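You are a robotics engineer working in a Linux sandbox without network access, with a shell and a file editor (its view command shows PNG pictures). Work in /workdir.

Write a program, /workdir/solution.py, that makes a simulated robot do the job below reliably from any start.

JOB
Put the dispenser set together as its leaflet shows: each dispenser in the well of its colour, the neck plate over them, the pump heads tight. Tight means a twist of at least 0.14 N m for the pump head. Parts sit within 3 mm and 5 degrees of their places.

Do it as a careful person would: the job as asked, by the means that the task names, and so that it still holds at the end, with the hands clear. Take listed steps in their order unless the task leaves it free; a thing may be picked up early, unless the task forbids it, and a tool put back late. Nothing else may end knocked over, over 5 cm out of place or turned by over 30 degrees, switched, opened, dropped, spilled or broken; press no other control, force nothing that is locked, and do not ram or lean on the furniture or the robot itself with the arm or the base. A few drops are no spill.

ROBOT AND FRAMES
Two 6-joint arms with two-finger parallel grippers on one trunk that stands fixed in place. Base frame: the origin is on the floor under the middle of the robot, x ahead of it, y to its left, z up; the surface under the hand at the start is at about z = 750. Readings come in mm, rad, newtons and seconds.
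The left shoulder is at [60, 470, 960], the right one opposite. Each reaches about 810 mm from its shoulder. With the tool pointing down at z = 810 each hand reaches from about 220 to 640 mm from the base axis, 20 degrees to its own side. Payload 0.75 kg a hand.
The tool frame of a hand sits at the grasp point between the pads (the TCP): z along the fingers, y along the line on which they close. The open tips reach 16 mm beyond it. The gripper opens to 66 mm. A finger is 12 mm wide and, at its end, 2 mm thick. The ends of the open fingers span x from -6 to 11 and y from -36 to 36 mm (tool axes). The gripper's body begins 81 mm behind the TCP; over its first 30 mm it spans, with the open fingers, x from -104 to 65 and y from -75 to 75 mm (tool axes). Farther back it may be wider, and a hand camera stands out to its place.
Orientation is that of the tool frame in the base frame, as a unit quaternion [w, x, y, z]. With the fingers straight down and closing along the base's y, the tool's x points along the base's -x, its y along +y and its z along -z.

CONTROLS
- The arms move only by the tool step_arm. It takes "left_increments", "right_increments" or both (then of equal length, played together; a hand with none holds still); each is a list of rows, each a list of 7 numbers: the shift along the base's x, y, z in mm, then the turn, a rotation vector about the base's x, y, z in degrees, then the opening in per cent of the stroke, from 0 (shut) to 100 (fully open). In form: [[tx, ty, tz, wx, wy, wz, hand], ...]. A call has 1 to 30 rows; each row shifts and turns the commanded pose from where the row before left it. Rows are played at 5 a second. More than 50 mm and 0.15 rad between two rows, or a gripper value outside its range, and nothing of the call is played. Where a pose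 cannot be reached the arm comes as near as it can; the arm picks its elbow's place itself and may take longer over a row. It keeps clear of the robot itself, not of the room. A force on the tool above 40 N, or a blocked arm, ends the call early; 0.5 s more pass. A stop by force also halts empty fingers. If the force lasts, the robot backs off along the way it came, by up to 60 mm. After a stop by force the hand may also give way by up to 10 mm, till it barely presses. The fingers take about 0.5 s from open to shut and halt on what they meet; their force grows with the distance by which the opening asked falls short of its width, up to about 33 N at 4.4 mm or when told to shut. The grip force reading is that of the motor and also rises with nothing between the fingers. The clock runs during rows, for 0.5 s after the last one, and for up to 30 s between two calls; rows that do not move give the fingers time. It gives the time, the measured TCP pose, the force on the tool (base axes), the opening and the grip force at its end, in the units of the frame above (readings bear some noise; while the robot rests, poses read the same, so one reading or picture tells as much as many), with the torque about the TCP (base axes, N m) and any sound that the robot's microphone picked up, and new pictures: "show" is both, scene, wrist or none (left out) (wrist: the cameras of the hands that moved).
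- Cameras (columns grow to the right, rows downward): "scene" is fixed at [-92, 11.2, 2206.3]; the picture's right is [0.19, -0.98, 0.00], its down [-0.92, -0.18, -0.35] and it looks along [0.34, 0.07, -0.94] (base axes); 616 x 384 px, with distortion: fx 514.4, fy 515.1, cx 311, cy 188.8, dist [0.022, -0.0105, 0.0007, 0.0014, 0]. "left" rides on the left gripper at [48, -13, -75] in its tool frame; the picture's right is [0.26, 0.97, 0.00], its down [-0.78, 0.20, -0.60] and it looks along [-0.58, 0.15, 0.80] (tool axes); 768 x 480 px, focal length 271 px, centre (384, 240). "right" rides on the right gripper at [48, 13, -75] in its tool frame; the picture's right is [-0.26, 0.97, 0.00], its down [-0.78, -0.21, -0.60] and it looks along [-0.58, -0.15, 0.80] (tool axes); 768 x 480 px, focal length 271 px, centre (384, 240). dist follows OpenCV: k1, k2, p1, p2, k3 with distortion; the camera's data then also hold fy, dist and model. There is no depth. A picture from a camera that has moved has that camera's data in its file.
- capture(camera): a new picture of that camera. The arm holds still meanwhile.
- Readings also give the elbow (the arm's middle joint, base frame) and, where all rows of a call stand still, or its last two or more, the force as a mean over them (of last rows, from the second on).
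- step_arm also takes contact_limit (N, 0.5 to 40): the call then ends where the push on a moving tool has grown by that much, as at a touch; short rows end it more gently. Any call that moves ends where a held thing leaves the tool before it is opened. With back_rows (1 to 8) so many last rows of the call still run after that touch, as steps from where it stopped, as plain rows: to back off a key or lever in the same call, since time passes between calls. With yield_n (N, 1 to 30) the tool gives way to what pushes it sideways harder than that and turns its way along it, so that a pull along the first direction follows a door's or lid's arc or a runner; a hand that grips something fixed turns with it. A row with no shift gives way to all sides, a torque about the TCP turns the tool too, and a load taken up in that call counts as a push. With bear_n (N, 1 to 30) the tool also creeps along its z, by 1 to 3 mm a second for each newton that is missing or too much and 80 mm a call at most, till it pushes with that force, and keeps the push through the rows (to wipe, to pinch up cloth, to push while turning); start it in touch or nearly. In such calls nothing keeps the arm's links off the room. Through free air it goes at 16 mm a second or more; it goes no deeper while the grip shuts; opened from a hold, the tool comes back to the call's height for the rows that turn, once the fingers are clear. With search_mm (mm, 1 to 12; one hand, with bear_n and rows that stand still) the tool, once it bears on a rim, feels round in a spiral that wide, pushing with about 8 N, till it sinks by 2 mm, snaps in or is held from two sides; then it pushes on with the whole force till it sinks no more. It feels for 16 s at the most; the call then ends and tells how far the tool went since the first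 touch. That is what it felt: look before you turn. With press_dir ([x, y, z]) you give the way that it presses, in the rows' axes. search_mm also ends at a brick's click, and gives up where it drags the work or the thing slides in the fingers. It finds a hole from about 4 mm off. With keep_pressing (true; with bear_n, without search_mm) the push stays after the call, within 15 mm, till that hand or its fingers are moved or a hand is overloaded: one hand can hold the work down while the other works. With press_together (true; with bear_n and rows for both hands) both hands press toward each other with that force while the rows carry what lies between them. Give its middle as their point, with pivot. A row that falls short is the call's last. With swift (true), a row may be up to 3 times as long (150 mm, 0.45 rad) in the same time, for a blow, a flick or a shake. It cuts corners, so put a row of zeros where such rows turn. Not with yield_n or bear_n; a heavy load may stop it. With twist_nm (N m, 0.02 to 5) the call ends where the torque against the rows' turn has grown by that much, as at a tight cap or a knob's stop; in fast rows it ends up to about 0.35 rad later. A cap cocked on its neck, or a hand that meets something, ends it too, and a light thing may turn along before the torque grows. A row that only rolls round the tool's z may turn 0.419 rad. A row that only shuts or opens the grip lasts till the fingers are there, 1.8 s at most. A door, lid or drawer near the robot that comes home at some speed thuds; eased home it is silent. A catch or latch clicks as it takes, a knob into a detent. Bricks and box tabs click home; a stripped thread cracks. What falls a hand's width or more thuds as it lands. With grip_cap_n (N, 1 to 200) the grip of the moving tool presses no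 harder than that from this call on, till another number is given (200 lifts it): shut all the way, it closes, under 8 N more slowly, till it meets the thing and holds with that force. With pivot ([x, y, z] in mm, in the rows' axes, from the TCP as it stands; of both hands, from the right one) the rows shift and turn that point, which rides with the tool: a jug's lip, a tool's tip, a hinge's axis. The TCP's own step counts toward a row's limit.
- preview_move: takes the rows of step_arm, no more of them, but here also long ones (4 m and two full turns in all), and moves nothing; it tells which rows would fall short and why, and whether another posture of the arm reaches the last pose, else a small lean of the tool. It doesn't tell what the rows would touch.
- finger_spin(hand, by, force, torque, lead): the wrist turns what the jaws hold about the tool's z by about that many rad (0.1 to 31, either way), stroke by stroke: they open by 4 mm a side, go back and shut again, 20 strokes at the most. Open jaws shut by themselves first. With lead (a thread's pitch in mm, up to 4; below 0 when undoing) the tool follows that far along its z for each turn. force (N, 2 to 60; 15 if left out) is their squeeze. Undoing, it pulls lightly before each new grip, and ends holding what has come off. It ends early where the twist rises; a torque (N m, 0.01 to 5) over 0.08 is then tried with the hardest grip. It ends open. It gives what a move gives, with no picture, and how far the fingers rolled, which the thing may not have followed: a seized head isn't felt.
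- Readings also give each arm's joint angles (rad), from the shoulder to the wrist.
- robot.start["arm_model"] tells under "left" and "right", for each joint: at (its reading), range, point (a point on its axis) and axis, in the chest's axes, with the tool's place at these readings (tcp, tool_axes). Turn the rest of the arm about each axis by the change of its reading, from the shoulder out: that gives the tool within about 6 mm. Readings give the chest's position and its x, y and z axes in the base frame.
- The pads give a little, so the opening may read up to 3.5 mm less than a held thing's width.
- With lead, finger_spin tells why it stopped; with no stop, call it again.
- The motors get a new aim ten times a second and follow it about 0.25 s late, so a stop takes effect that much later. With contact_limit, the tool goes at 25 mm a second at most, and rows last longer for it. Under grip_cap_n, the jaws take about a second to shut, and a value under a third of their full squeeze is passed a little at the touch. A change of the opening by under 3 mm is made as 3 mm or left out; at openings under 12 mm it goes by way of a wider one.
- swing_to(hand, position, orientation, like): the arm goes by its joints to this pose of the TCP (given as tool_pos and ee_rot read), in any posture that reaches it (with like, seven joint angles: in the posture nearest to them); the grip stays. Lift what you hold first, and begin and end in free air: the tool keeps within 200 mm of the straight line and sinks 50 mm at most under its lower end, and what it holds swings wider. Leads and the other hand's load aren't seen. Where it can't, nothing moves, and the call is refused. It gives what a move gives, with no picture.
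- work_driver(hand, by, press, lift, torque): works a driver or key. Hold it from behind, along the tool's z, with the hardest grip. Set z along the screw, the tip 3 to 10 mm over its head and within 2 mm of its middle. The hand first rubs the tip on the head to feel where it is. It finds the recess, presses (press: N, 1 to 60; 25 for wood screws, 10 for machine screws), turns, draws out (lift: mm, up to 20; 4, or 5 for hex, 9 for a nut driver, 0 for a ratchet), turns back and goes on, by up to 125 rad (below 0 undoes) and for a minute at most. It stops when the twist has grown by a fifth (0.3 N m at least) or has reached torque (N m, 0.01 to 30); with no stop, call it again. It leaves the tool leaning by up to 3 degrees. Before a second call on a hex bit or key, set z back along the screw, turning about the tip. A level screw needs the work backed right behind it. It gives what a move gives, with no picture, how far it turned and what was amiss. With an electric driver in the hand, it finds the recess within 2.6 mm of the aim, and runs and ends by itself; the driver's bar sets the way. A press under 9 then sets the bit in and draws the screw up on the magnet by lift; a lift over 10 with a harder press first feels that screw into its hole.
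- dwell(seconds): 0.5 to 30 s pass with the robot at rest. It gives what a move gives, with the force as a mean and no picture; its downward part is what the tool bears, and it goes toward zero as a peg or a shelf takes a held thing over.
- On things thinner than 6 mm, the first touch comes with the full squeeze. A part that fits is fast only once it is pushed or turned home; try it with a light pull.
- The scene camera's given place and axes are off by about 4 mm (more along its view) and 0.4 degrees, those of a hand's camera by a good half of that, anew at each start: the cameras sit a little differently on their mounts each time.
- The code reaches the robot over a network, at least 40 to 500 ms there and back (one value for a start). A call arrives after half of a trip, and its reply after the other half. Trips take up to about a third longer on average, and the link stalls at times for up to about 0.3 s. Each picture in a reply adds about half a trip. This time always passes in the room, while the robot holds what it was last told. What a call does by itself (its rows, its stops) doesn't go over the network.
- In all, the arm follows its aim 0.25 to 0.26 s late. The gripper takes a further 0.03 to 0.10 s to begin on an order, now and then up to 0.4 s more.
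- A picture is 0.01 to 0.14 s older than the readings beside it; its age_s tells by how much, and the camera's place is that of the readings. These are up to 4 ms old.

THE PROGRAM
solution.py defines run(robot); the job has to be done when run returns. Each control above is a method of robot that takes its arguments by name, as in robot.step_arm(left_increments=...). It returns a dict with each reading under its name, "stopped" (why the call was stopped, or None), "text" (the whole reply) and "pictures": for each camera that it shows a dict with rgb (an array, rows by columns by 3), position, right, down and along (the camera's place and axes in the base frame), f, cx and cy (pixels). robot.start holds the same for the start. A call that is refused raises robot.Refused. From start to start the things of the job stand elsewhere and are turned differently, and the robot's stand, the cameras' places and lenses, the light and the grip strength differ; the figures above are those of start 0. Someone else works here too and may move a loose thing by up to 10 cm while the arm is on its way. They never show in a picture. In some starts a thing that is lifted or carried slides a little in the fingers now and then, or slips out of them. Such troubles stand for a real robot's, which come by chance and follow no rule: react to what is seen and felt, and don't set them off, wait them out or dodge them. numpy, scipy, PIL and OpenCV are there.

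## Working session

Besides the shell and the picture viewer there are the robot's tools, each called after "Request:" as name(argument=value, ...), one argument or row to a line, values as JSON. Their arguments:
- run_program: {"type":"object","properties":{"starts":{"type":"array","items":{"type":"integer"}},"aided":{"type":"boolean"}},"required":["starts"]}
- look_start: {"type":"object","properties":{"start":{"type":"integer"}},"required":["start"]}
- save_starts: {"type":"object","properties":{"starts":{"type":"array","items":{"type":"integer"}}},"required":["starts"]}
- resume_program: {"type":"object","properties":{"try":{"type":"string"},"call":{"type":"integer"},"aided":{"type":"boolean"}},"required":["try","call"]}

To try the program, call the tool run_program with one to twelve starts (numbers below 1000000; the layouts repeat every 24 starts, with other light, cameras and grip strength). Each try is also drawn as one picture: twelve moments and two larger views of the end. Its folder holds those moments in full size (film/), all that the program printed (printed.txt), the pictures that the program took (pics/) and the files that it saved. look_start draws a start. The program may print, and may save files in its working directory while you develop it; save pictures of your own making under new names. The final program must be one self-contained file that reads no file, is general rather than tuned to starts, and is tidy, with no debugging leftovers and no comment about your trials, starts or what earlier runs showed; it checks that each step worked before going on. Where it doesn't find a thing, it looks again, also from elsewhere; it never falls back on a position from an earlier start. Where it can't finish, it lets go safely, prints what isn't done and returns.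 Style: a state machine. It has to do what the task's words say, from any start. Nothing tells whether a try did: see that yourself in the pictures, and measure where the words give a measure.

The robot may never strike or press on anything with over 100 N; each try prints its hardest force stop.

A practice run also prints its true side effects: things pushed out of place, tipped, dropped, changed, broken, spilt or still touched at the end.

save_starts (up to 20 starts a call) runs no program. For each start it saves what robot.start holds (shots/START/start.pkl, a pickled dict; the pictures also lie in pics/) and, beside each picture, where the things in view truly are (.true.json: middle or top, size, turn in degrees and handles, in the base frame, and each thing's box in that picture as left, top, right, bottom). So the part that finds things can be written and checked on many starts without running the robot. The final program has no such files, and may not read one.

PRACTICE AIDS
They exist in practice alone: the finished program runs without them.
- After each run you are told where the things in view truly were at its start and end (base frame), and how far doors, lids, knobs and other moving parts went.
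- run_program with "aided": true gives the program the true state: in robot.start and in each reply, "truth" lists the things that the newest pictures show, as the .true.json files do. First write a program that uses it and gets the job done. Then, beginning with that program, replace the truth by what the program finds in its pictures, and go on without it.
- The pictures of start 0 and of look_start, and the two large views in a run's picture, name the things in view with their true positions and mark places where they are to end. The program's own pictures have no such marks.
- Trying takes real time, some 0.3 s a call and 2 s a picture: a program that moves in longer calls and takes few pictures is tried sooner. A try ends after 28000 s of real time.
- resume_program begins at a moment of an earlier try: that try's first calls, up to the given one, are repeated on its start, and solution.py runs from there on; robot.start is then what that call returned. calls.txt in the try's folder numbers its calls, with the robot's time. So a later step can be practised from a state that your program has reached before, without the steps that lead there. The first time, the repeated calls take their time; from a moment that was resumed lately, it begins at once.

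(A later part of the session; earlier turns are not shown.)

```bash
cd /workdir && wc -l src/*.py dev/wrap.py && cat mk.sh
```

```text
   105 src/a_geom.py
    80 src/b_kin.py
   299 src/c_shapes.py
    78 src/d_view.py
   133 src/e_cal.py
    64 src/f_terrain.py
   125 src/g_find.py
   102 src/g_fit.py
    86 src/h_room.py
   260 src/i_arm.py
   224 src/j_eyes.py
   218 src/k_plan.py
   235 src/l_job.py
   107 dev/wrap.py
  2116 total
#!/bin/sh
# dev build; "./mk.sh final" gives the plain program
cd /workdir
if [ "$1" = final ]; then cat src/*.py | grep -v '# DEV' > solution.py; else cat src/*.py dev/wrap.py "$@" > solution.py; fi
python3 -m py_compile solution.py
```

```bash
cd /workdir && cat src/a_geom.py src/b_kin.py src/c_shapes.py
```

```text
import collections
import copy
import enum
import itertools

import cv2
import numpy as np
from scipy import ndimage, sparse
from scipy.sparse.csgraph import connected_components
from scipy.spatial.distance import cdist
from scipy.spatial.transform import Rotation

# ---------------------------------------------------------------- geometry
# Lengths are in mm, angles in rad, and a pose is a 4 x 4 matrix.

X, Y, Z = np.eye(3)
DEG = np.pi / 180
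norm = np.linalg.norm


def unit(v):
    return v / np.maximum(norm(v, axis=-1, keepdims=True), 1e-9)


def rot(vector):
    return Rotation.from_rotvec(vector).as_matrix()


def rotvec(matrix):
    return Rotation.from_matrix(matrix).as_rotvec()


def spin(axis, angle):
    """Rotation matrices about coordinate axis 0, 1 or 2."""
    angle = np.asarray(angle, float)
    i, j = (axis + 1) % 3, (axis + 2) % 3
    m = np.zeros(angle.shape + (3, 3))
    m[..., axis, axis] = 1
    m[..., i, i] = m[..., j, j] = np.cos(angle)
    m[..., j, i] = np.sin(angle)
    m[..., i, j] = -m[..., j, i]
    return m


def pose(place=(0, 0, 0), axes=np.eye(3)):
    place = np.asarray(place, float)
    t = np.zeros(np.broadcast_shapes(place.shape[:-1], axes.shape[:-2]) + (4, 4))
    t[..., :3, :3], t[..., :3, 3], t[..., 3, 3] = axes, place, 1
    return t


def inv(t):
    axes = np.swapaxes(t[..., :3, :3], -1, -2)
    return pose(-(axes @ t[..., :3, 3:])[..., 0], axes)


def apply(t, points):
    points = np.asarray(points, float)
    if points.ndim == 1:
        return t[..., :3, :3] @ points + t[..., :3, 3]
    return points @ np.swapaxes(t[..., :3, :3], -1, -2) + t[..., None, :3, 3]


def shifted(t, shift):
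    return pose(t[..., :3, 3] + shift, t[..., :3, :3])


def backed(t, distance):
    return t @ pose(-distance * Z)


def nudged(t, step):
    """The pose after a shift and a turn about its own origin, in base axes."""
    return pose(t[:3, 3] + step[:3], rot(step[3:]) @ t[:3, :3])


def gap(a, b):
    """The step that nudges pose a to pose b."""
    return np.r_[b[:3, 3] - a[:3, 3], rotvec(b[:3, :3] @ a[:3, :3].T)]


def size(step):
    """A step's length, with a degree counting as much as 1.2 mm."""
    return max(norm(step[:3]), 70 * norm(step[3:]))


def frame(z, y):
    """Axes with the given z, and y as near to the given one as can be."""
    z = unit(np.asarray(z, float))
    x = unit(np.cross(y, z))
    return np.stack(np.broadcast_arrays(x, np.cross(z, x), z), -1)


def angle(a, b):
    return np.arccos(np.clip(np.sum(unit(a) * unit(b), -1), -1, 1))


def wrap(a, period=2 * np.pi):
    return (a + period / 2) % period - period / 2


def heading(v):
    return np.arctan2(v[..., 1], v[..., 0])


# -------------------------------------------------------------- kinematics
# Joints: base turn, shoulder, elbow, forearm roll, wrist bend, tool roll.

SIDES = ("left", "right")
SIGN = {"left": 1, "right": -1}
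SHOULDER = {side: np.array([60.0, 470.0 * SIGN[side], 960.0]) for side in SIDES}
UPPER_ARM, FOREARM, HAND = np.array([59.55, 0.0, 300.0]), 300.0, 199.7
LOWEST = np.array([-3.05, -1.81, 0.42, -3.05, 0.25, -3.05])
HIGHEST = np.array([3.05, 1.22, 3.10, 3.05, 2.19, 3.05])
SAG = np.array([0, 1.3, 1.6, 0, 0, 0])  # how far the joints hang below their aims, in units of their friction
FULL_OPENING = 66.0
DOWN = np.diag([-1.0, 1.0, -1.0])


def chain(side, q):
    """The tool's pose, and a point on each joint's axis and its direction."""
    q = np.moveaxis(np.asarray(q, float), -1, 0)
    base = spin(2, q[0])
    upper = base @ spin(1, q[1])
    fore = upper @ spin(1, q[2])
    rolled = fore @ spin(2, q[3])
    tool = rolled @ spin(1, q[4]) @ spin(2, q[5])
    elbow = SHOULDER[side] + upper @ UPPER_ARM
    wrist = elbow + FOREARM * fore[..., 2]
    shoulder = np.broadcast_to(SHOULDER[side], elbow.shape)
    points = np.stack([shoulder, shoulder, elbow, wrist, wrist, wrist], -2)
    axes = np.stack([base[..., 2], base[..., 1], base[..., 1],
                     fore[..., 2], rolled[..., 1], tool[..., 2]], -2)
    return pose(wrist + HAND * tool[..., 2], tool), points, axes


def forward(side, q):
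    return chain(side, q)[0]


def jacobian(side, q, point=(0, 0, 0)):
    """How a point of the tool shifts, and how the tool turns, with each joint."""
    tool, points, axes = chain(side, q)
    return np.c_[np.cross(axes, apply(tool, point) - points), axes].T


def friction(side, q):
    """How far each joint's aim leads it while it moves."""
    return np.array([2.3, 0.032 * stretch(side, backed(forward(side, q), 110)[:3, 3]), 6.5, 3, 2.7, 2]).clip(2) / 1000


def inverse(side, t):
    """Joint angles for tool poses, with the elbow up and the wrist bent down."""
    wrist = t[..., :3, 3] - HAND * t[..., :3, 2] - SHOULDER[side]
    upper, offset = norm(UPPER_ARM), np.arctan2(UPPER_ARM[0], UPPER_ARM[2])
    cosine = (np.sum(wrist ** 2, -1) - upper ** 2 - FOREARM ** 2) / (2 * upper * FOREARM)
    bend = np.arccos(np.clip(cosine, -1, 1))
    q1 = heading(wrist)
    q2 = (np.arctan2(norm(wrist[..., :2], axis=-1), wrist[..., 2]) - offset
          - np.arctan2(FOREARM * np.sin(bend), upper + FOREARM * np.cos(bend)))
    q3 = bend + offset
    m = np.swapaxes(spin(2, q1) @ spin(1, q2 + q3), -1, -2) @ t[..., :3, :3]
    return np.stack([q1, q2, q3, np.arctan2(m[..., 1, 2], m[..., 0, 2]),
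                     np.arccos(np.clip(m[..., 2, 2], -1, 1)),
                     np.arctan2(m[..., 2, 1], -m[..., 2, 0])], -1)


def leeway(q):
    """How far joints stay from their limits, the wrist from the base, and the hand from the forearm."""
    lean = q[..., 1]
    radius = UPPER_ARM[0] * np.cos(lean) + UPPER_ARM[2] * np.sin(lean) + FOREARM * np.sin(lean + q[..., 2])
    return np.min([np.minimum(q - LOWEST, HIGHEST - q).min(-1), (radius - 70) / FOREARM,
                   np.maximum(1.8 - q[..., 4], 2.3 - abs(q[..., 5]))], 0)


def stretch(side, points):
    """The level distance of points from a shoulder."""
    return norm((points - SHOULDER[side])[..., :2], axis=-1)


def slack(side, t):
    """The leeway of tool poses; it is negative out of reach."""
    return leeway(inverse(side, t))


# ------------------------------------------------------------------ shapes
# A solid is a row: centre, half sizes, and 1 if it is a rod along z, 0 if a box.
# An edge sample is a row: point and direction. A ball is a row: centre and radius.

TABLE_Z = 750.0


def box(x0, x1, y0, y1, z0, z1):
    return [(x0 + x1) / 2, (y0 + y1) / 2, (z0 + z1) / 2,
            abs(x1 - x0) / 2, abs(y1 - y0) / 2, abs(z1 - z0) / 2, 0]


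def rod(radius, z0, z1):
    return [0, 0, (z0 + z1) / 2, radius, radius, (z1 - z0) / 2, 1]


def line(a, b, step=4.0):
    a, b = np.array(a, float), np.array(b, float)
    count = max(int(norm(b - a) / step), 1)
    return np.c_[a + np.outer((np.arange(count) + 0.5) / count, b - a), [unit(b - a)] * count]


def loop(corners, step=4.0):
    return np.vstack([line(a, b, step) for a, b in zip(corners, [*corners[1:], corners[0]])])


def ring(radius, z, x=0.0, y=0.0, count=16):
    turn = spin(2, np.linspace(0, 2 * np.pi, count, endpoint=False))
    return np.c_[radius * turn[:, :, 0] + [x, y, z], turn[:, :, 1]]


def level_frame(x0, x1, y0, y1, z, step=4.0):
    return loop([(x0, y0, z), (x1, y0, z), (x1, y1, z), (x0, y1, z)], step)


def box_edges(x0, x1, y0, y1, z0, z1, step=4.0):
    return np.vstack([level_frame(x0, x1, y0, y1, z, step) for z in (z0, z1)]
                     + [line((x, y, z0), (x, y, z1), step) for x in (x0, x1) for y in (y0, y1)])


def skin(solid, step, radius=0.0):
    """Balls spread over a solid's surface."""
    centre, half = np.array(solid[:3]), np.array(solid[3:6])
    ticks = [np.linspace(-1, 1, int(np.ceil(2 * h / step)) + 1) for h in half]
    grid = np.array(list(itertools.product(*ticks)))
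    grid = grid[abs(grid).max(1) == 1]
    if solid[6]:
        grid[:, :2] = unit(grid[:, :2]) * abs(grid[:, :2]).max(1, keepdims=True)
    return np.c_[centre + grid * half, np.full(len(grid), radius)]


def carried(t, balls):
    return np.c_[apply(t, balls[:, :3]), balls[:, 3]]


class Body:
    """Solids at a pose, which block both motion and sight."""

    def __init__(self, solids, at):
        self.solids, self.pose = np.array(solids, float), at
        self.extent = (abs(self.solids[:, :3]) + self.solids[:, 3:6]).max(0)

    @property
    def place(self):
        return self.pose[:3, 3]

    def at(self, where):
        twin = copy.copy(self)
        twin.pose = where
        return twin

    def distance(self, points, far=110.0):
        """Signed distances of points from the body, up to far."""
        local = apply(inv(self.pose), points.reshape(-1, 3))
        result = np.full(len(local), far)
        near = np.flatnonzero((abs(local) < self.extent + far).all(1))
        local = local[near]
        for solid in self.solids:
            out = abs(local - solid[:3]) - solid[3:6]
            if solid[6]:
                out = np.c_[np.hypot(local[:, 0], local[:, 1]) - solid[3], out[:, 2]]
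            length = norm(np.maximum(out, 0), axis=1) + np.minimum(out.max(1), 0)
            result[near] = np.minimum(result[near], length)
        return result.reshape(points.shape[:-1])

    def hides(self, points, eye, grow=0.0):
        """Which points the body hides from the eye."""
        back = inv(self.pose)
        start = apply(back, points)
        way = apply(back, eye) - start + 1e-7
        hidden = np.zeros(way.shape[:-1], bool)
        for solid in self.solids:
            p, half = start - solid[:3], solid[3:6] + grow
            a, b = (-half - p) / way, (half - p) / way
            enter, leave = np.minimum(a, b).max(-1), np.maximum(a, b).min(-1)
            if solid[6]:
                speed = np.sum(way[..., :2] ** 2, -1)
                middle = -np.sum(p[..., :2] * way[..., :2], -1) / speed
                chord = middle ** 2 - (np.sum(p[..., :2] ** 2, -1) - half[0] ** 2) / speed
                chord = np.sqrt(np.maximum(chord, 0))
                enter, leave = np.maximum(enter, middle - chord), np.minimum(leave, middle + chord)
            hidden |= np.maximum(enter, 0) < np.minimum(leave, 1)
        return hidden


# Slices through a finger, in tool axes: z, least x, greatest x, thickness.
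FINGER = np.array([(-75, -33, 30, 28), (-42, -26, 25, 26), (-30, -21, 21, 23),
                   (-22, -17, 18, 18), (0, -7, 12, 10), (16, -1, 9, 2)], float)
PALM = [box(-35, 25, -75, 75, -100, -76), box(-104, -35, -28, 30, -135, -90),
        box(25, 66, -26, 26, -105, -70)]
WRIST = rod(45, -HAND - 30, -100)
PALM_BALLS = np.vstack([skin(solid, 16, 3) for solid in PALM]
                       + [[(0, 0, z, 50) for z in (-130, -165, -200)]])
PLATFORM = Body([box(-400, 180, -800, 800, 780, 835), box(-70, 165, 360, 580, 835, 1010),
                 box(-70, 165, -580, -360, 835, 1010)], pose())


def finger_slice(z):
    return [np.interp(z, FINGER[:, 0], column) for column in FINGER.T[1:]]


def finger_points(sign, opening, levels, shares=(0, 1)):
    points = []
    for z in levels:
        x0, x1, thickness = finger_slice(z)
        points += [(x0 + share * (x1 - x0), sign * (opening / 2 + y), z)
                   for share in shares for y in (0, thickness)]
    return np.array(points)


def hand_balls(opening):
    levels = [16, 12, 8, 4, 0, -5, -10, -16, -22, -30, -38, -48, -60]
    fingers = np.vstack([finger_points(s, opening, levels, (0, 0.33, 0.67, 1)) for s in (1, -1)])
    return np.vstack([np.c_[fingers, np.zeros(len(fingers))], PALM_BALLS])


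def arm_bodies(side, tool, opening):
    """The hand, forearm and upper arm as bodies."""
    solids = PALM + [WRIST]
    for sign, (z0, z1) in itertools.product((1, -1), itertools.pairwise([-76, -35, -18, -6, 6, 16])):
        x0, x1, thickness = finger_slice(z0)
        solids.append(box(x0, x1, sign * opening / 2, sign * (opening / 2 + thickness), z0, z1))
    joints = chain(side, inverse(side, tool))[1][1:4]
    return [Body(solids, tool)] + [Body([rod(45, -40, norm(b - a) + 40)], pose(a, frame(b - a, Z + 0.01)))
                                   for a, b in itertools.pairwise(joints)]


# ------------------------------------------------------------------- parts

WELLS = (-58.0, 0.0, 58.0)
COLOURS = ("teal", "orange", "purple")


def lattice(xs, ys, zs):
    return np.array(list(itertools.product(xs, ys, zs)), float)


def holds(spots, turns, pitches, depths):
    """Poses of a part in the tool frame that have its spots between the pads."""
    pads = np.array([3.5, 0, 0]) + np.multiply.outer(depths, Z)
    return pose(pads) @ inv(pose(spots, spin(2, turns * DEG) @ spin(1, pitches * DEG) @ DOWN))


class Part(Body):
    """A thing of known shape; its pose is None while it has not been found.

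    Its marks tell which tint to expect where: tint, weight, points. A weight
    below zero is for points that should not show the tint. ALIKE lists the
    turns that the marks can hardly tell apart, and STOPS the heights over its
    seat at which it is lined up; TIP is the z at which it enters that seat.
    Its grips are random holds with their widths and costs.
    """

    SOLIDS = EDGES = marks = None
    ALIKE, TIP = [pose()], 0.0
    name, well = "", 0.0

    def __init__(self):
        super().__init__(self.SOLIDS, None)
        self.balls = np.vstack([skin(solid, max(self.extent) / 5) for solid in self.SOLIDS])
        self.corners = np.vstack([skin(solid, max(solid[3:6]) * (2 - 1.5 * solid[6]))[:, :3] for solid in self.SOLIDS])

    def outline(self, eye):
        """Edge samples in the room, with the rods' flanks as seen from the eye."""
        edges, local = [self.EDGES], apply(inv(self.pose), eye)
        for _, _, z, radius, _, half, _ in self.solids[self.solids[:, 6] == 1]:
            spread = np.arccos(min(radius / max(norm(local[:2]), 1e-6), 1))
            for sign in (1, -1):
                flank = radius * spin(2, heading(local) + sign * spread)[:, 0]
                edges.append(line(flank + (z - half) * Z, flank + (z + half) * Z, 3.0))
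        edges = np.vstack(edges)
        return apply(self.pose, edges[:, :3]), edges[:, 3:] @ self.pose[:3, :3].T


class Board(Part):
    """The work board with its block; the origin lies on its top."""

    name = "work board"
    SOLIDS = [box(-250, 250, -120, 120, -8, 0), box(185, 225, -90, 90, 0, 62)]
    EDGES = np.vstack([box_edges(-250, 250, -120, 120, -8, 0, 12), box_edges(185, 225, -90, 90, 0, 62, 8),
                       *[ring(4, 62, 205, y, 8) for y in (-60, 0, 60)]])
    ALIKE = [pose(), pose(axes=spin(2, np.pi))]
    marks = [("brown", 1, level_frame(-240, 240, -110, 110, 0, 50)),
             ("brown", 0.5, lattice((-150, 0, 150), (-60, 60), [0])),
             ("brown", -1, level_frame(-260, 260, -130, 130, 0, 50))]

    @property
    def block(self):
        return Body(self.solids[1:], self.pose)


class Caddy(Part):
    """Its wells lie along x, and their coloured labels face -y."""

    name = "caddy"
    SOLIDS = [box(-87, 87, -29, 29, -21, 18.6), box(-87, 87, -29, -25, 18, 21), box(-87, 87, 25, 29, 18, 21)]
    EDGES = np.vstack([box_edges(-87, 87, -29, 29, -21, 21, 6),
                       *[level_frame(x - 22.5, x + 22.5, -22.5, 22.5, 18.6, 6) for x in WELLS]])
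    marks = [("grey", 1, level_frame(-84, 84, -26, 26, 20, 20)),
             ("grey", -0.6, level_frame(-94, 94, -36, 36, 20, 24))]

    def grips(self, random, count, exact):
        x, z, pitch = random.uniform((-80, 0, -65), (80, 12, 65), (count, 3)).T
        return (holds(np.c_[x, 0 * x, z], random.choice((0, 180), count), pitch, 9),
                np.full(count, 58.0), 0.2 * z + 0.03 * abs(pitch))


class Bottle(Part):
    SOLIDS = [box(-21.4, 21.4, -21.4, 21.4, -55.5, 30.7), rod(10.5, 31, 56)]
    STOPS, TIP = (41.0,), -55.5
    LABEL = np.array([(22, -17.4, -14), (22, 17.4, -14), (22, 17.4, 23), (22, -17.4, 23)])
    EDGES = np.vstack([box_edges(-21.4, 21.4, -21.4, 21.4, -55.5, 30.7, 5), ring(10.5, 56), ring(7.8, 56),
                       *map(loop, LABEL @ spin(2, np.arange(4) * np.pi / 2))])
    ALIKE = [pose(axes=spin(2, a * DEG)) for a in (0, 30, 60)] + [pose(-z * Z, spin(0, np.pi)) for z in (10, 25)]

    def __init__(self, colour):
        super().__init__()
        self.name = colour + " dispenser"
        self.marks = [(colour, 0.8, lattice((-18, 18), (-18, 18), (-50, -25, 0, 27))),
                      (colour, 0.2, lattice([0], [0], (42, 52))),
                      (colour, -0.3, np.vstack([ring(29, z, count=4) for z in (-40, 20)])),
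                      (colour, -0.3, lattice((-17, 17), (-17, 17), (-65, 44)))]

    def grips(self, random, count, exact):
        z, pitch = random.uniform((-4, -80), (22, 80), (count, 2)).T
        best = 12 * self.pose[2, 2]
        return (holds(np.outer(z, Z), random.choice((0, 90, 180, 270), count), pitch, 3),
                np.full(count, 44.0), 0.2 * abs(z - best) + 0.05 * abs(pitch))


class Neck(Part):
    """The top of a bottle, in the bottle's frame."""

    name = "neck"
    SOLIDS, TIP = [rod(10.5, 41, 56)], 56.0
    EDGES = np.vstack([ring(10.5, 56, count=24), ring(7.8, 56)])


class Plate(Part):
    name = "neck plate"
    SOLIDS = [box(-87, 87, -21, 21, -4, 4)]
    EDGES = np.vstack([box_edges(-87, 87, -21, 21, -4, 4, 5), *[ring(12.5, 4, x) for x in WELLS]])
    marks = [("grey", 1, lattice((-82, -38, -20, 20, 38, 82), (-16, 16), [3])),
             ("grey", -0.4, level_frame(-94, 94, -28, 28, 3, 28)),
             ("grey", -0.2, lattice(WELLS, [0], [3]))]
    STOPS = (30.0,)

    def grips(self, random, count, exact):
        x, pitch = random.uniform((-78, -50), (78, 50), (count, 2)).T
        z = 5 * abs(np.sin(pitch * DEG)) - 2.6
        return (holds(np.c_[x, 0 * x, z], random.choice((0, 180), count), pitch, 16),
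                np.full(count, 42.0), 0.1 * abs(x) + 0.06 * abs(pitch))


class Pump(Part):
    """Along its z: tube, collar, stem and head; the nozzle points along x."""

    name = "pump head"
    SOLIDS = [rod(2.6, -46, 5.5), rod(14.4, 5.5, 25.2), rod(3.3, 25.2, 36.2), rod(8.8, 36.2, 46),
              box(0, 24, -2.4, 2.4, 40.4, 45.4)]
    EDGES = np.vstack([ring(14.4, 5.5), ring(14.4, 25.2), ring(8.8, 36.2, count=10), ring(8.8, 46, count=10),
                       ring(1.3, -46, count=6), box_edges(9, 24, -2.4, 2.4, 40.4, 45.4)])
    marks = [("black", 0.3, lattice((-7, 7), (-7, 7), (8, 22))),
             ("black", 0.15, lattice((0, 12, 20), [0], [42])),
             ("white", 0.35, lattice([0], [0], np.arange(-42, 0, 7))),
             ("grey", 0.2, lattice([0], [0], np.arange(-40, 45, 12))),
             ("black", -0.3, np.vstack([ring(23, 15, count=6), ring(12, -8, count=4)])),
             ("white", -0.3, np.vstack([ring(11, z, count=4) for z in (-36, -16)] + [ring(2, -56, count=2)]))]
    STOPS, TIP, COLLAR = (67.0, 14.0), 5.5, 28.8

    def grips(self, random, count, exact):
        """By the collar; by the tube too if it need not be held exactly."""
        z, turn, pitch, depth = random.uniform((-28, 0, -80, 2), (-5, 360, 80, 11), (count, 4)).T
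        tube = (random.random(count) < 0.4) & (not exact)
        pitch, depth = np.where(tube, [np.sign(pitch) * 55 + pitch * 0.9, 9 + depth * 0.4], [pitch, depth])
        return (holds(np.outer(np.where(tube, z, 15.5), Z), turn, pitch, depth), np.where(tube, 5.2, self.COLLAR),
                np.where(tube, 6 - 0.1 * z, 0.3 * depth + 0.04 * abs(pitch)))
```

```bash
cd /workdir && cat src/d_view.py src/e_cal.py src/f_terrain.py src/g_fit.py
```

```text
# ---------------------------------------------------------------- pictures


class View:
    """A hand camera's picture, with where it was taken and what was in the way."""

    def __init__(self, side, picture, read, opening, screens, calibration):
        self.side, self.read, self.screens = side, read, screens
        self.rgb, self.f = picture["rgb"], picture["f"]
        self.centre = np.array([picture["cx"], picture["cy"]]) - 0.5
        axes = Rotation.from_matrix(np.c_[picture["right"], picture["down"], picture["along"]])
        self.mount = inv(read) @ pose(picture["position"], axes.as_matrix())
        self.locate(calibration)
        self.clear = np.ones(self.rgb.shape[:2], np.uint8)
        for sign in (1, -1):
            finger = self.project(apply(self.tool, finger_points(sign, opening, FINGER[:, 0])))
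            cv2.fillConvexPoly(self.clear, cv2.convexHull(finger.astype(np.int32)), 0)
        self.clear = cv2.erode(self.clear, np.ones((25, 25)))
        self.clear[:4] = self.clear[-4:] = self.clear[:, :4] = self.clear[:, -4:] = 0

    def locate(self, calibration):
        self.tool = calibration.true_tool(self.side, self.read)
        self.camera = self.tool @ calibration.true_mount(self.side, self.mount)
        self.eye = self.camera[:3, 3]

    def project(self, points):
        local = (points - self.eye) @ self.camera[:3, :3]
        return local[..., :2] / np.maximum(local[..., 2:], 3) * self.f + self.centre

    @staticmethod
    def pick(image, pixels, blend=cv2.INTER_LINEAR):
        """The image's values at an array of pixels; zero outside."""
        flat = pixels.reshape(-1, 2).astype(np.float32)
        sheet = np.pad(flat, ((0, 512 - len(flat) % 512), (0, 0))).reshape(-1, 512, 2)
        values = cv2.remap(image, sheet, None, blend).reshape(-1, *image.shape[2:])
        return np.float32(values[:len(flat)]).reshape(pixels.shape[:-1] + image.shape[2:])

    def shows(self, pixels):
        return self.pick(self.clear, pixels, cv2.INTER_NEAREST) > 0

    def sees(self, points, bodies):
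        """Which points lie in the picture, hidden neither by the bodies nor by the other arm."""
        seen = self.shows(self.project(points))
        if seen.any():
            middle = points.mean(0)
            way, radius = unit(self.eye - middle), norm(points - middle, axis=1).max()
            for body in [*bodies, *self.screens]:
                if norm(np.cross(body.place - middle, way)) < radius + norm(body.extent):
                    seen[seen] = ~body.hides(points[seen], self.eye, 1.0 if body in self.screens else -1.0)
        return seen

    def tint(self, name):
        """An image, from 0 to 1, of how well each pixel shows a tint; the fingers set the white balance."""
        fingers = np.median(self.rgb[::8, ::8][self.clear[::8, ::8] == 0], 0) + 8
        red, green, blue = cv2.split(np.log((cv2.boxFilter(self.rgb, cv2.CV_32F, (3, 3)) + 8) / np.float32(fingers)))
        u, v = red - green, blue - green
        if name == "black":
            hollow = cv2.morphologyEx(red, cv2.MORPH_BLACKHAT, np.ones((61, 61)))
            return np.clip(np.minimum((hollow - 0.25) / 0.3, (0.26 - np.hypot(u, v)) / 0.1), 0, 1)
        if name == "white":
            ridge = cv2.morphologyEx(blue, cv2.MORPH_TOPHAT, np.ones((13, 13)))
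            return cv2.dilate(np.clip((ridge - 0.15) / 0.25, 0, 1), np.ones((3, 3)))
        image = np.clip({"teal": (-u - 0.12 - np.maximum(v, 0)) / 0.15,
                         "orange": np.minimum(-v - 0.5, 3 * (u - 0.28)) / 0.2,
                         "purple": (np.minimum(v, 2.5 * u) - 0.08) / 0.12,
                         "brown": np.minimum(u - 0.05, 1.9 * u + v) / 0.06,
                         "grey": (0.2 - np.hypot(u, 0.7 * v)) / 0.1}[name], 0, 1)
        if name in COLOURS:
            for outline in cv2.findContours(np.uint8(image > 0.5), cv2.RETR_EXTERNAL, cv2.CHAIN_APPROX_SIMPLE)[0]:
                if len(outline) > 20:
                    cv2.fillConvexPoly(image, cv2.convexHull(outline), 1)
        return image

    def sample(self, points):
        pixels = self.project(points)
        return self.pick(self.rgb, pixels), self.shows(pixels)


# ------------------------------------------------------------- calibration


class Calibration:
    """Finds each arm's joint zero errors and its camera's seat on the hand.

    Features that several hand pictures share are adjusted together with these
    twelve numbers per arm, so that all pictures agree on one room.
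    """

    PRIOR = np.tile(np.r_[[0.015] * 3, [0.05] * 3, 2.5, 2.5, 4.0, [0.004] * 3], 2)

    def __init__(self):
        self.errors = np.zeros(24)
        self.views, self.features, self.links = [], [], []
        self.doubt = np.inf

    def of(self, side):
        return self.errors.reshape(2, 12)[SIDES.index(side)]

    def true_tool(self, side, read):
        return forward(side, inverse(side, read) + self.of(side)[:6])

    def read_tool(self, side, true):
        return forward(side, inverse(side, true) - self.of(side)[:6])

    def true_mount(self, side, mount):
        return nudged(mount, self.of(side)[6:])

    def add(self, view, table_z):
        """Links the view's features, taken as seen from above, to the earlier views'."""
        corner, grain = np.array([60.0, -650.0]), 1.25
        ground = np.stack(np.meshgrid(corner[0] + grain * np.arange(720),
                                      corner[1] + grain * np.arange(1120), [table_z]), -1)[:, :, 0]
        colours, seen = view.sample(ground)
        if not seen.any():
            return
        grey = cv2.cvtColor(colours, cv2.COLOR_RGB2GRAY)
        grey = np.clip(110 * (grey / np.median(grey[seen])) ** 0.7, 0, 255).astype(np.uint8)
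        sift = cv2.SIFT_create(1500, contrastThreshold=0.008, edgeThreshold=12)
        keys = sift.detect(grey, cv2.erode(seen.astype(np.uint8), np.ones((13, 13))))
        keys = {k.pt: cv2.KeyPoint(*k.pt, k.size, 0, k.response, k.octave) for k in keys}
        if len(keys) < 30:
            return
        keys, codes = sift.compute(grey, list(keys.values()))
        places = corner + grain * (np.array([k.pt for k in keys]) - 0.25)
        spots = (view.project(np.c_[places, np.full(len(keys), table_z)]) - view.centre) / view.f
        codes = np.sqrt(codes / codes.sum(1, keepdims=True))
        start = sum(len(f[0]) for f in self.features)
        for old_spots, old_places, old_codes, old_start in self.features:
            mine, theirs = self.match(codes @ old_codes.T * (cdist(places, old_places) < 90))
            if len(mine) >= 12:
                _, agree = cv2.findEssentialMat(spots[mine], old_spots[theirs], np.eye(3),
                                                cv2.RANSAC, 0.999, 1 / view.f)
                if agree is not None and agree.sum() >= 10:
                    self.links.append(np.c_[start + mine, old_start + theirs][agree.ravel() > 0])
        self.views.append(view)
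        self.features.append((spots, places, codes, start))

    @staticmethod
    def match(likeness):
        rows, best = np.arange(len(likeness)), likeness.argmax(1)
        mutual = likeness.argmax(0)[best] == rows
        first = likeness[rows, best]
        likeness[rows, best] = 0
        rows = rows[mutual & (first > 0.9) & (1 - first < 0.55 * (1 - likeness.max(1)))]
        return rows, best[rows]

    def motion(self, view):
        """How the view's camera shifts and turns with each of the errors."""
        tool, points, axes = chain(view.side, inverse(view.side, view.tool))
        table = np.zeros((6, 2, 12))
        mine = table[:, SIDES.index(view.side)]
        mine[:3, :6], mine[3:, :6] = np.cross(axes, view.camera[:3, 3] - points).T, axes.T
        mine[:3, 6:9] = mine[3:, 9:] = tool[:3, :3]
        return table.reshape(6, 24)

    def solve(self, table_z):
        """Adjusts the errors; doubt then tells in mm how well the cameras are placed."""
        links = np.concatenate(self.links + [np.zeros((0, 2), int)])
        if len(links) < 100:
            return
        spots = np.concatenate([f[0] for f in self.features])
        seen_in = np.repeat(np.arange(len(self.views)), [len(f[0]) for f in self.features])
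        graph = sparse.coo_matrix((np.ones(len(links)), links.T), (len(spots),) * 2)
        track = connected_components(graph, directed=False)[1]
        shared = np.bincount(track)[track] >= 2
        spots, seen_in = spots[shared], seen_in[shared]
        track = np.unique(track[shared], return_inverse=True)[1]
        gather = sparse.csr_matrix((np.ones(len(track)), (track, np.arange(len(track)))))

        def per_track(values):
            return (gather @ values.reshape(len(track), -1)).reshape(-1, *values.shape[1:])

        cameras = np.array([v.camera for v in self.views])[seen_in]
        rays = unit((cameras[:, :3, :3] @ np.c_[spots, np.ones(len(spots))][..., None])[..., 0])
        depth = np.clip((table_z - cameras[:, 2, 3]) / np.minimum(rays[:, 2], -0.05), 100, 800)
        points = per_track(cameras[:, :3, 3] + rays * depth[:, None]) / np.bincount(track)[:, None]
        focal = self.views[0].f
        for count, scale in enumerate(np.repeat([30, 30, 10, 3, 1, 0.5], 4)):
            cameras = np.array([v.camera for v in self.views])[seen_in]
            arms = points[track] - cameras[:, :3, 3]
            local = (arms[:, None] @ cameras[:, :3, :3])[:, 0]
            depth = np.maximum(local[:, 2:], 20)
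            miss = (local[:, :2] / depth - spots) * focal
            weight = 1 / np.sqrt(1 + np.sum(miss ** 2, 1) / scale ** 2) / max(scale / 2, 0.4)
            if scale < 2:
                weight[norm(miss, axis=1) > 5 * scale] = 0
            lens = np.concatenate([np.tile(np.eye(2), (len(depth), 1, 1)),
                                   -(local[:, :2] / depth)[..., None]], 2)
            by_point = (lens @ cameras[:, :3, :3].transpose(0, 2, 1)
                        * (focal * weight[:, None] / depth)[..., None])
            by_error = (np.concatenate([-by_point, np.cross(by_point, arms[:, None])], 2)
                        @ np.array([self.motion(v) for v in self.views])[seen_in])
            miss = (miss * weight[:, None])[..., None]
            by_point_t = by_point.transpose(0, 2, 1)
            loose = np.linalg.inv(per_track(by_point_t @ by_point) + 1e-5 * np.eye(3))
            mixed, pull = per_track(by_point_t @ by_error), per_track(by_point_t @ miss)
            flat, reduced = by_error.reshape(-1, 24), (loose @ mixed).reshape(-1, 24)
            stiffness = (flat.T @ flat - reduced.T @ mixed.reshape(-1, 24)
                         + np.diag(self.PRIOR ** -2))
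            force = flat.T @ miss.ravel() - reduced.T @ pull.ravel() + self.errors / self.PRIOR ** 2
            step = -np.linalg.solve(stiffness, force) * (count >= 3)
            points -= (loose @ (pull + mixed @ step[:, None]))[..., 0]
            self.errors += step
            for view in self.views:
                view.locate(self)
        spread = np.linalg.inv(stiffness)
        self.doubt = max(np.sqrt(np.trace(m[:3] @ spread @ m[:3].T))
                         for m in map(self.motion, self.views))
        self.spread, self.points, self.ninl = spread, points, (weight > 1).sum()  # DEV


# ----------------------------------------------------------------- terrain


class Terrain:
    """The table with whatever else stands on it, as a height map measured by stereo."""

    CORNER, CELL, SHAPE = np.array([100.0, -717.0, TABLE_Z]), 6.0, (140, 240, 64)

    def __init__(self):
        self.field = None

    def distance(self, points):
        if self.field is None:
            return points[..., 2] - (TABLE_Z + 270)
        cells = np.clip(np.rint((points - self.CORNER) / self.CELL).astype(int), 0, np.array(self.SHAPE) - 1)
        return self.field[cells[..., 0], cells[..., 1], cells[..., 2]]

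    @staticmethod
    def stereo(view, neighbours):
        """Points of the room where the view's texture matches both neighbours'."""
        def texture(v):
            grey = np.log(v.rgb.mean(2, np.float32) + 12)
            return cv2.GaussianBlur(grey, (0, 0), 1) - cv2.GaussianBlur(grey, (0, 0), 4)

        def window(image):
            return cv2.blur(image, (5, 5))

        pixels = np.indices(view.clear.shape, np.float32)[::-1, ::2, ::2].transpose(1, 2, 0)
        rays = np.dstack([(pixels - view.centre) / view.f, np.ones(pixels.shape[:2])]) @ view.camera[:3, :3].T
        rays /= np.maximum(-rays[..., 2:], 0.05)
        drops = 1 / np.linspace(1 / 1500, 1 / 110, 100)
        mine, matches = texture(view)[::2, ::2], np.ones((len(drops), *rays.shape[:2]), np.float32)
        energy = window(mine ** 2)
        for other in neighbours:
            whole = texture(other) * other.clear
            origin, ways = (np.float32(v @ other.camera[:3, :3]) for v in (view.eye - other.eye, rays))
            for drop, match in zip(drops.tolist(), matches):
                local = origin + drop * ways
                there = local[..., :2] * (other.f / np.maximum(local[..., 2:], 3)) + np.float32(other.centre)
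                theirs = cv2.remap(whole, there, None, cv2.INTER_LINEAR)
                likeness = window(mine * theirs) / np.sqrt((energy + 3e-5) * (window(theirs ** 2) + 3e-5))
                np.minimum(match, likeness, out=match)
        best = matches.argmax(0)
        rival = np.where(abs(np.arange(len(drops))[:, None, None] - best) > 5, matches, 0).max(0)
        sure = (matches.max(0) > np.maximum(0.75, rival + 0.05)) & (view.clear[::2, ::2] > 0)
        sure = cv2.filterSpeckles(np.where(sure, best, -9).astype(np.int16), -9, 30, 1)[0] >= 0
        return (view.eye + rays * drops[best][..., None])[sure]

    def build(self, points, board, parts):
        """Maps, and gives, the measured points that belong neither to the known parts nor to the robot."""
        foreign = (abs(apply(inv(board.pose), points))[:, :2] > board.extent[:2] + 8).any(1)
        foreign &= points[:, 2] > TABLE_Z + 18
        for body in [PLATFORM, *parts]:
            foreign &= body.distance(points) > 22
        edges = [corner + self.CELL * (np.arange(count + 1) - 0.5)
                 for corner, count in zip(self.CORNER, self.SHAPE)]
        counts = np.histogramdd(points[foreign], edges)[0]
        overhead = np.cumsum(counts[..., ::-1], 2)[..., ::-1]
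        solid = (overhead >= 2) & (ndimage.uniform_filter(overhead, (3, 3, 1)) >= 1.5)
        solid[:, :10] = solid[:, -10:] = True
        self.field = self.CELL * ndimage.distance_transform_edt(~solid).astype(np.float32)
        return points[foreign]


# ------------------------------------------------- fitting shapes to edges

FAIR, GOOD = 0.5, 0.63  # shares of an outline that lie on edges if a part may be there, and surely is


class Evidence:
    """The edges that pictures show near a part's outline.

    Each visible outline sample has a row in: offsets and weights of the edges
    across it (pixels, 0 to 1), and slopes of its place with the part's motion.
    """

    def __init__(self, part, views, bodies, reach):
        self.views, self.counts = [], []
        steps = np.arange(-reach - 2, reach + 2.1, 0.5)
        points, slopes, profiles = [np.zeros((0, 3))], [np.zeros((0, 3))], [np.zeros((0, len(steps), 3))]
        for view in views:
            spots, ways = part.outline(view.eye)
            seen = view.sees(spots, bodies) & ~part.hides(spots, view.eye, -0.2)
            spots, ways = spots[seen], ways[seen]
            pixels = view.project(spots)
            along = view.project(spots + ways) - pixels
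            keep = norm(along, axis=1) > 0.3
            if keep.sum() < 5:
                continue
            spots, pixels, along = spots[keep], pixels[keep], unit(along[keep])
            across = along[:, ::-1] * [1, -1]
            combs = pixels[:, None] + steps[:, None] * across[:, None]
            profiles.append(view.pick(view.rgb, combs + np.multiply.outer([-1, 0, 1], along[:, None])).mean(0))
            slopes.append(np.sum((view.project(spots[:, None] + np.eye(3)) - pixels[:, None]) * across[:, None], 2))
            points.append(spots)
            self.views.append(view)
            self.counts.append(len(spots))
        self.points, slopes = np.vstack(points), np.vstack(slopes)
        self.slopes = np.c_[slopes, np.cross(self.points - part.place, slopes)]
        profiles = np.vstack(profiles)
        strength = norm(profiles[:, 3:] - profiles[:, :-3], axis=2)
        before, at, after = strength[:, :-2], strength[:, 1:-1], strength[:, 2:]
        faint = 4 + 0.08 * profiles[:, 2:-3].mean(2)
        weights = np.where((at > before) & (at >= after), at ** 2 / (at ** 2 + faint ** 2), 0)
        offsets = steps[2:-3] + 0.25 + 0.25 * (after - before) / np.maximum(2 * at - before - after, 1e-3)
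        order = np.argsort(-weights, axis=1)[:, :1 + reach // 2]
        self.weights, self.offsets = (np.take_along_axis(a, order, 1) for a in (weights, offsets))
        self.reach = reach

    def agreement(self, moves, width):
        """The share of the outline that lies on edges after each move of the part."""
        ticks = np.arange(-4 * self.reach, 4 * self.reach + 1, dtype=np.float32) / 4
        table = np.zeros((len(self.points), len(ticks)), np.float32)
        for weight, offset in zip(np.float32(self.weights.T), np.float32(self.offsets.T)):
            table = np.maximum(table, weight[:, None] * (1 - ((ticks - offset[:, None]) / (2 * width)) ** 2))
        table[:, [0, -1]] = 0
        columns = np.clip(np.float32(4 * moves) @ np.float32(self.slopes.T) + len(ticks) / 2, 0, len(ticks) - 1)
        return table.take(columns.astype(np.int32) + len(ticks) * np.arange(len(table))).sum(1) / (len(table) + 5)

    def pulls(self, move, width):
        """Each sample's distance from its likeliest edge after a move, and the trust in that."""
        misses = self.offsets - (self.slopes @ move)[:, None]
        trust = self.weights * np.exp(-0.5 * (misses / width) ** 2)
        return misses[np.arange(len(misses)), trust.argmax(1)], trust.max(1)


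def freedom(shift, turn, lift=None, lean=None):
    """How far a part may be off, as rows of moves in base axes."""
    return np.diag([shift, shift, lift or shift, *np.array([lean or turn, lean or turn, turn]) * DEG])


def fit(part, views, bodies, play, rounds=(2.0, 1.0)):
    """Moves the part to where its outline meets the edges; gives the share that does."""
    random, start = np.random.default_rng(0), part.pose
    for width in rounds:
        evidence = Evidence(part, views, bodies, int(6 * width))
        moves = random.normal(size=(500, len(play))) @ play * (width / rounds[0]) ** 1.5
        moves[0] = 0
        for blur in (1, 1, 0.7, 0.5):
            best = moves[np.argsort(-evidence.agreement(moves, width * blur), kind="stable")[:16]]
            moves = np.vstack([best, np.repeat(best[:8], 25, 0)
                               + random.normal(0, 0.17, (200, 16)) @ (best - best.mean(0))])
        part.pose = nudged(part.pose, best[0])
    prior = np.linalg.inv(play.T @ play + freedom(0.2, 0.2) ** 2)
    for width in (1.0, 0.7):
        evidence, move = Evidence(part, views, bodies, 3), np.zeros(6)
        for _ in range(5):
            miss, trust = evidence.pulls(move, width)
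            weighted = evidence.slopes.T * trust
            move += np.linalg.solve(weighted @ evidence.slopes + prior,
                                    weighted @ miss - prior @ (gap(start, part.pose) + move))
        part.pose = nudged(part.pose, move)
    return evidence.agreement(move[None], 0.7)[0]


def best_fit(part, poses, views, bodies, play):
    """The quality and pose of the first good fit from the poses, else of the best one."""
    best = 0, part.pose
    for start in poses:
        twin = part.at(start)
        best = max(best, (fit(twin, views, bodies, play), twin.pose), key=lambda item: item[0])
        if best[0] > GOOD:
            break
    return best
```

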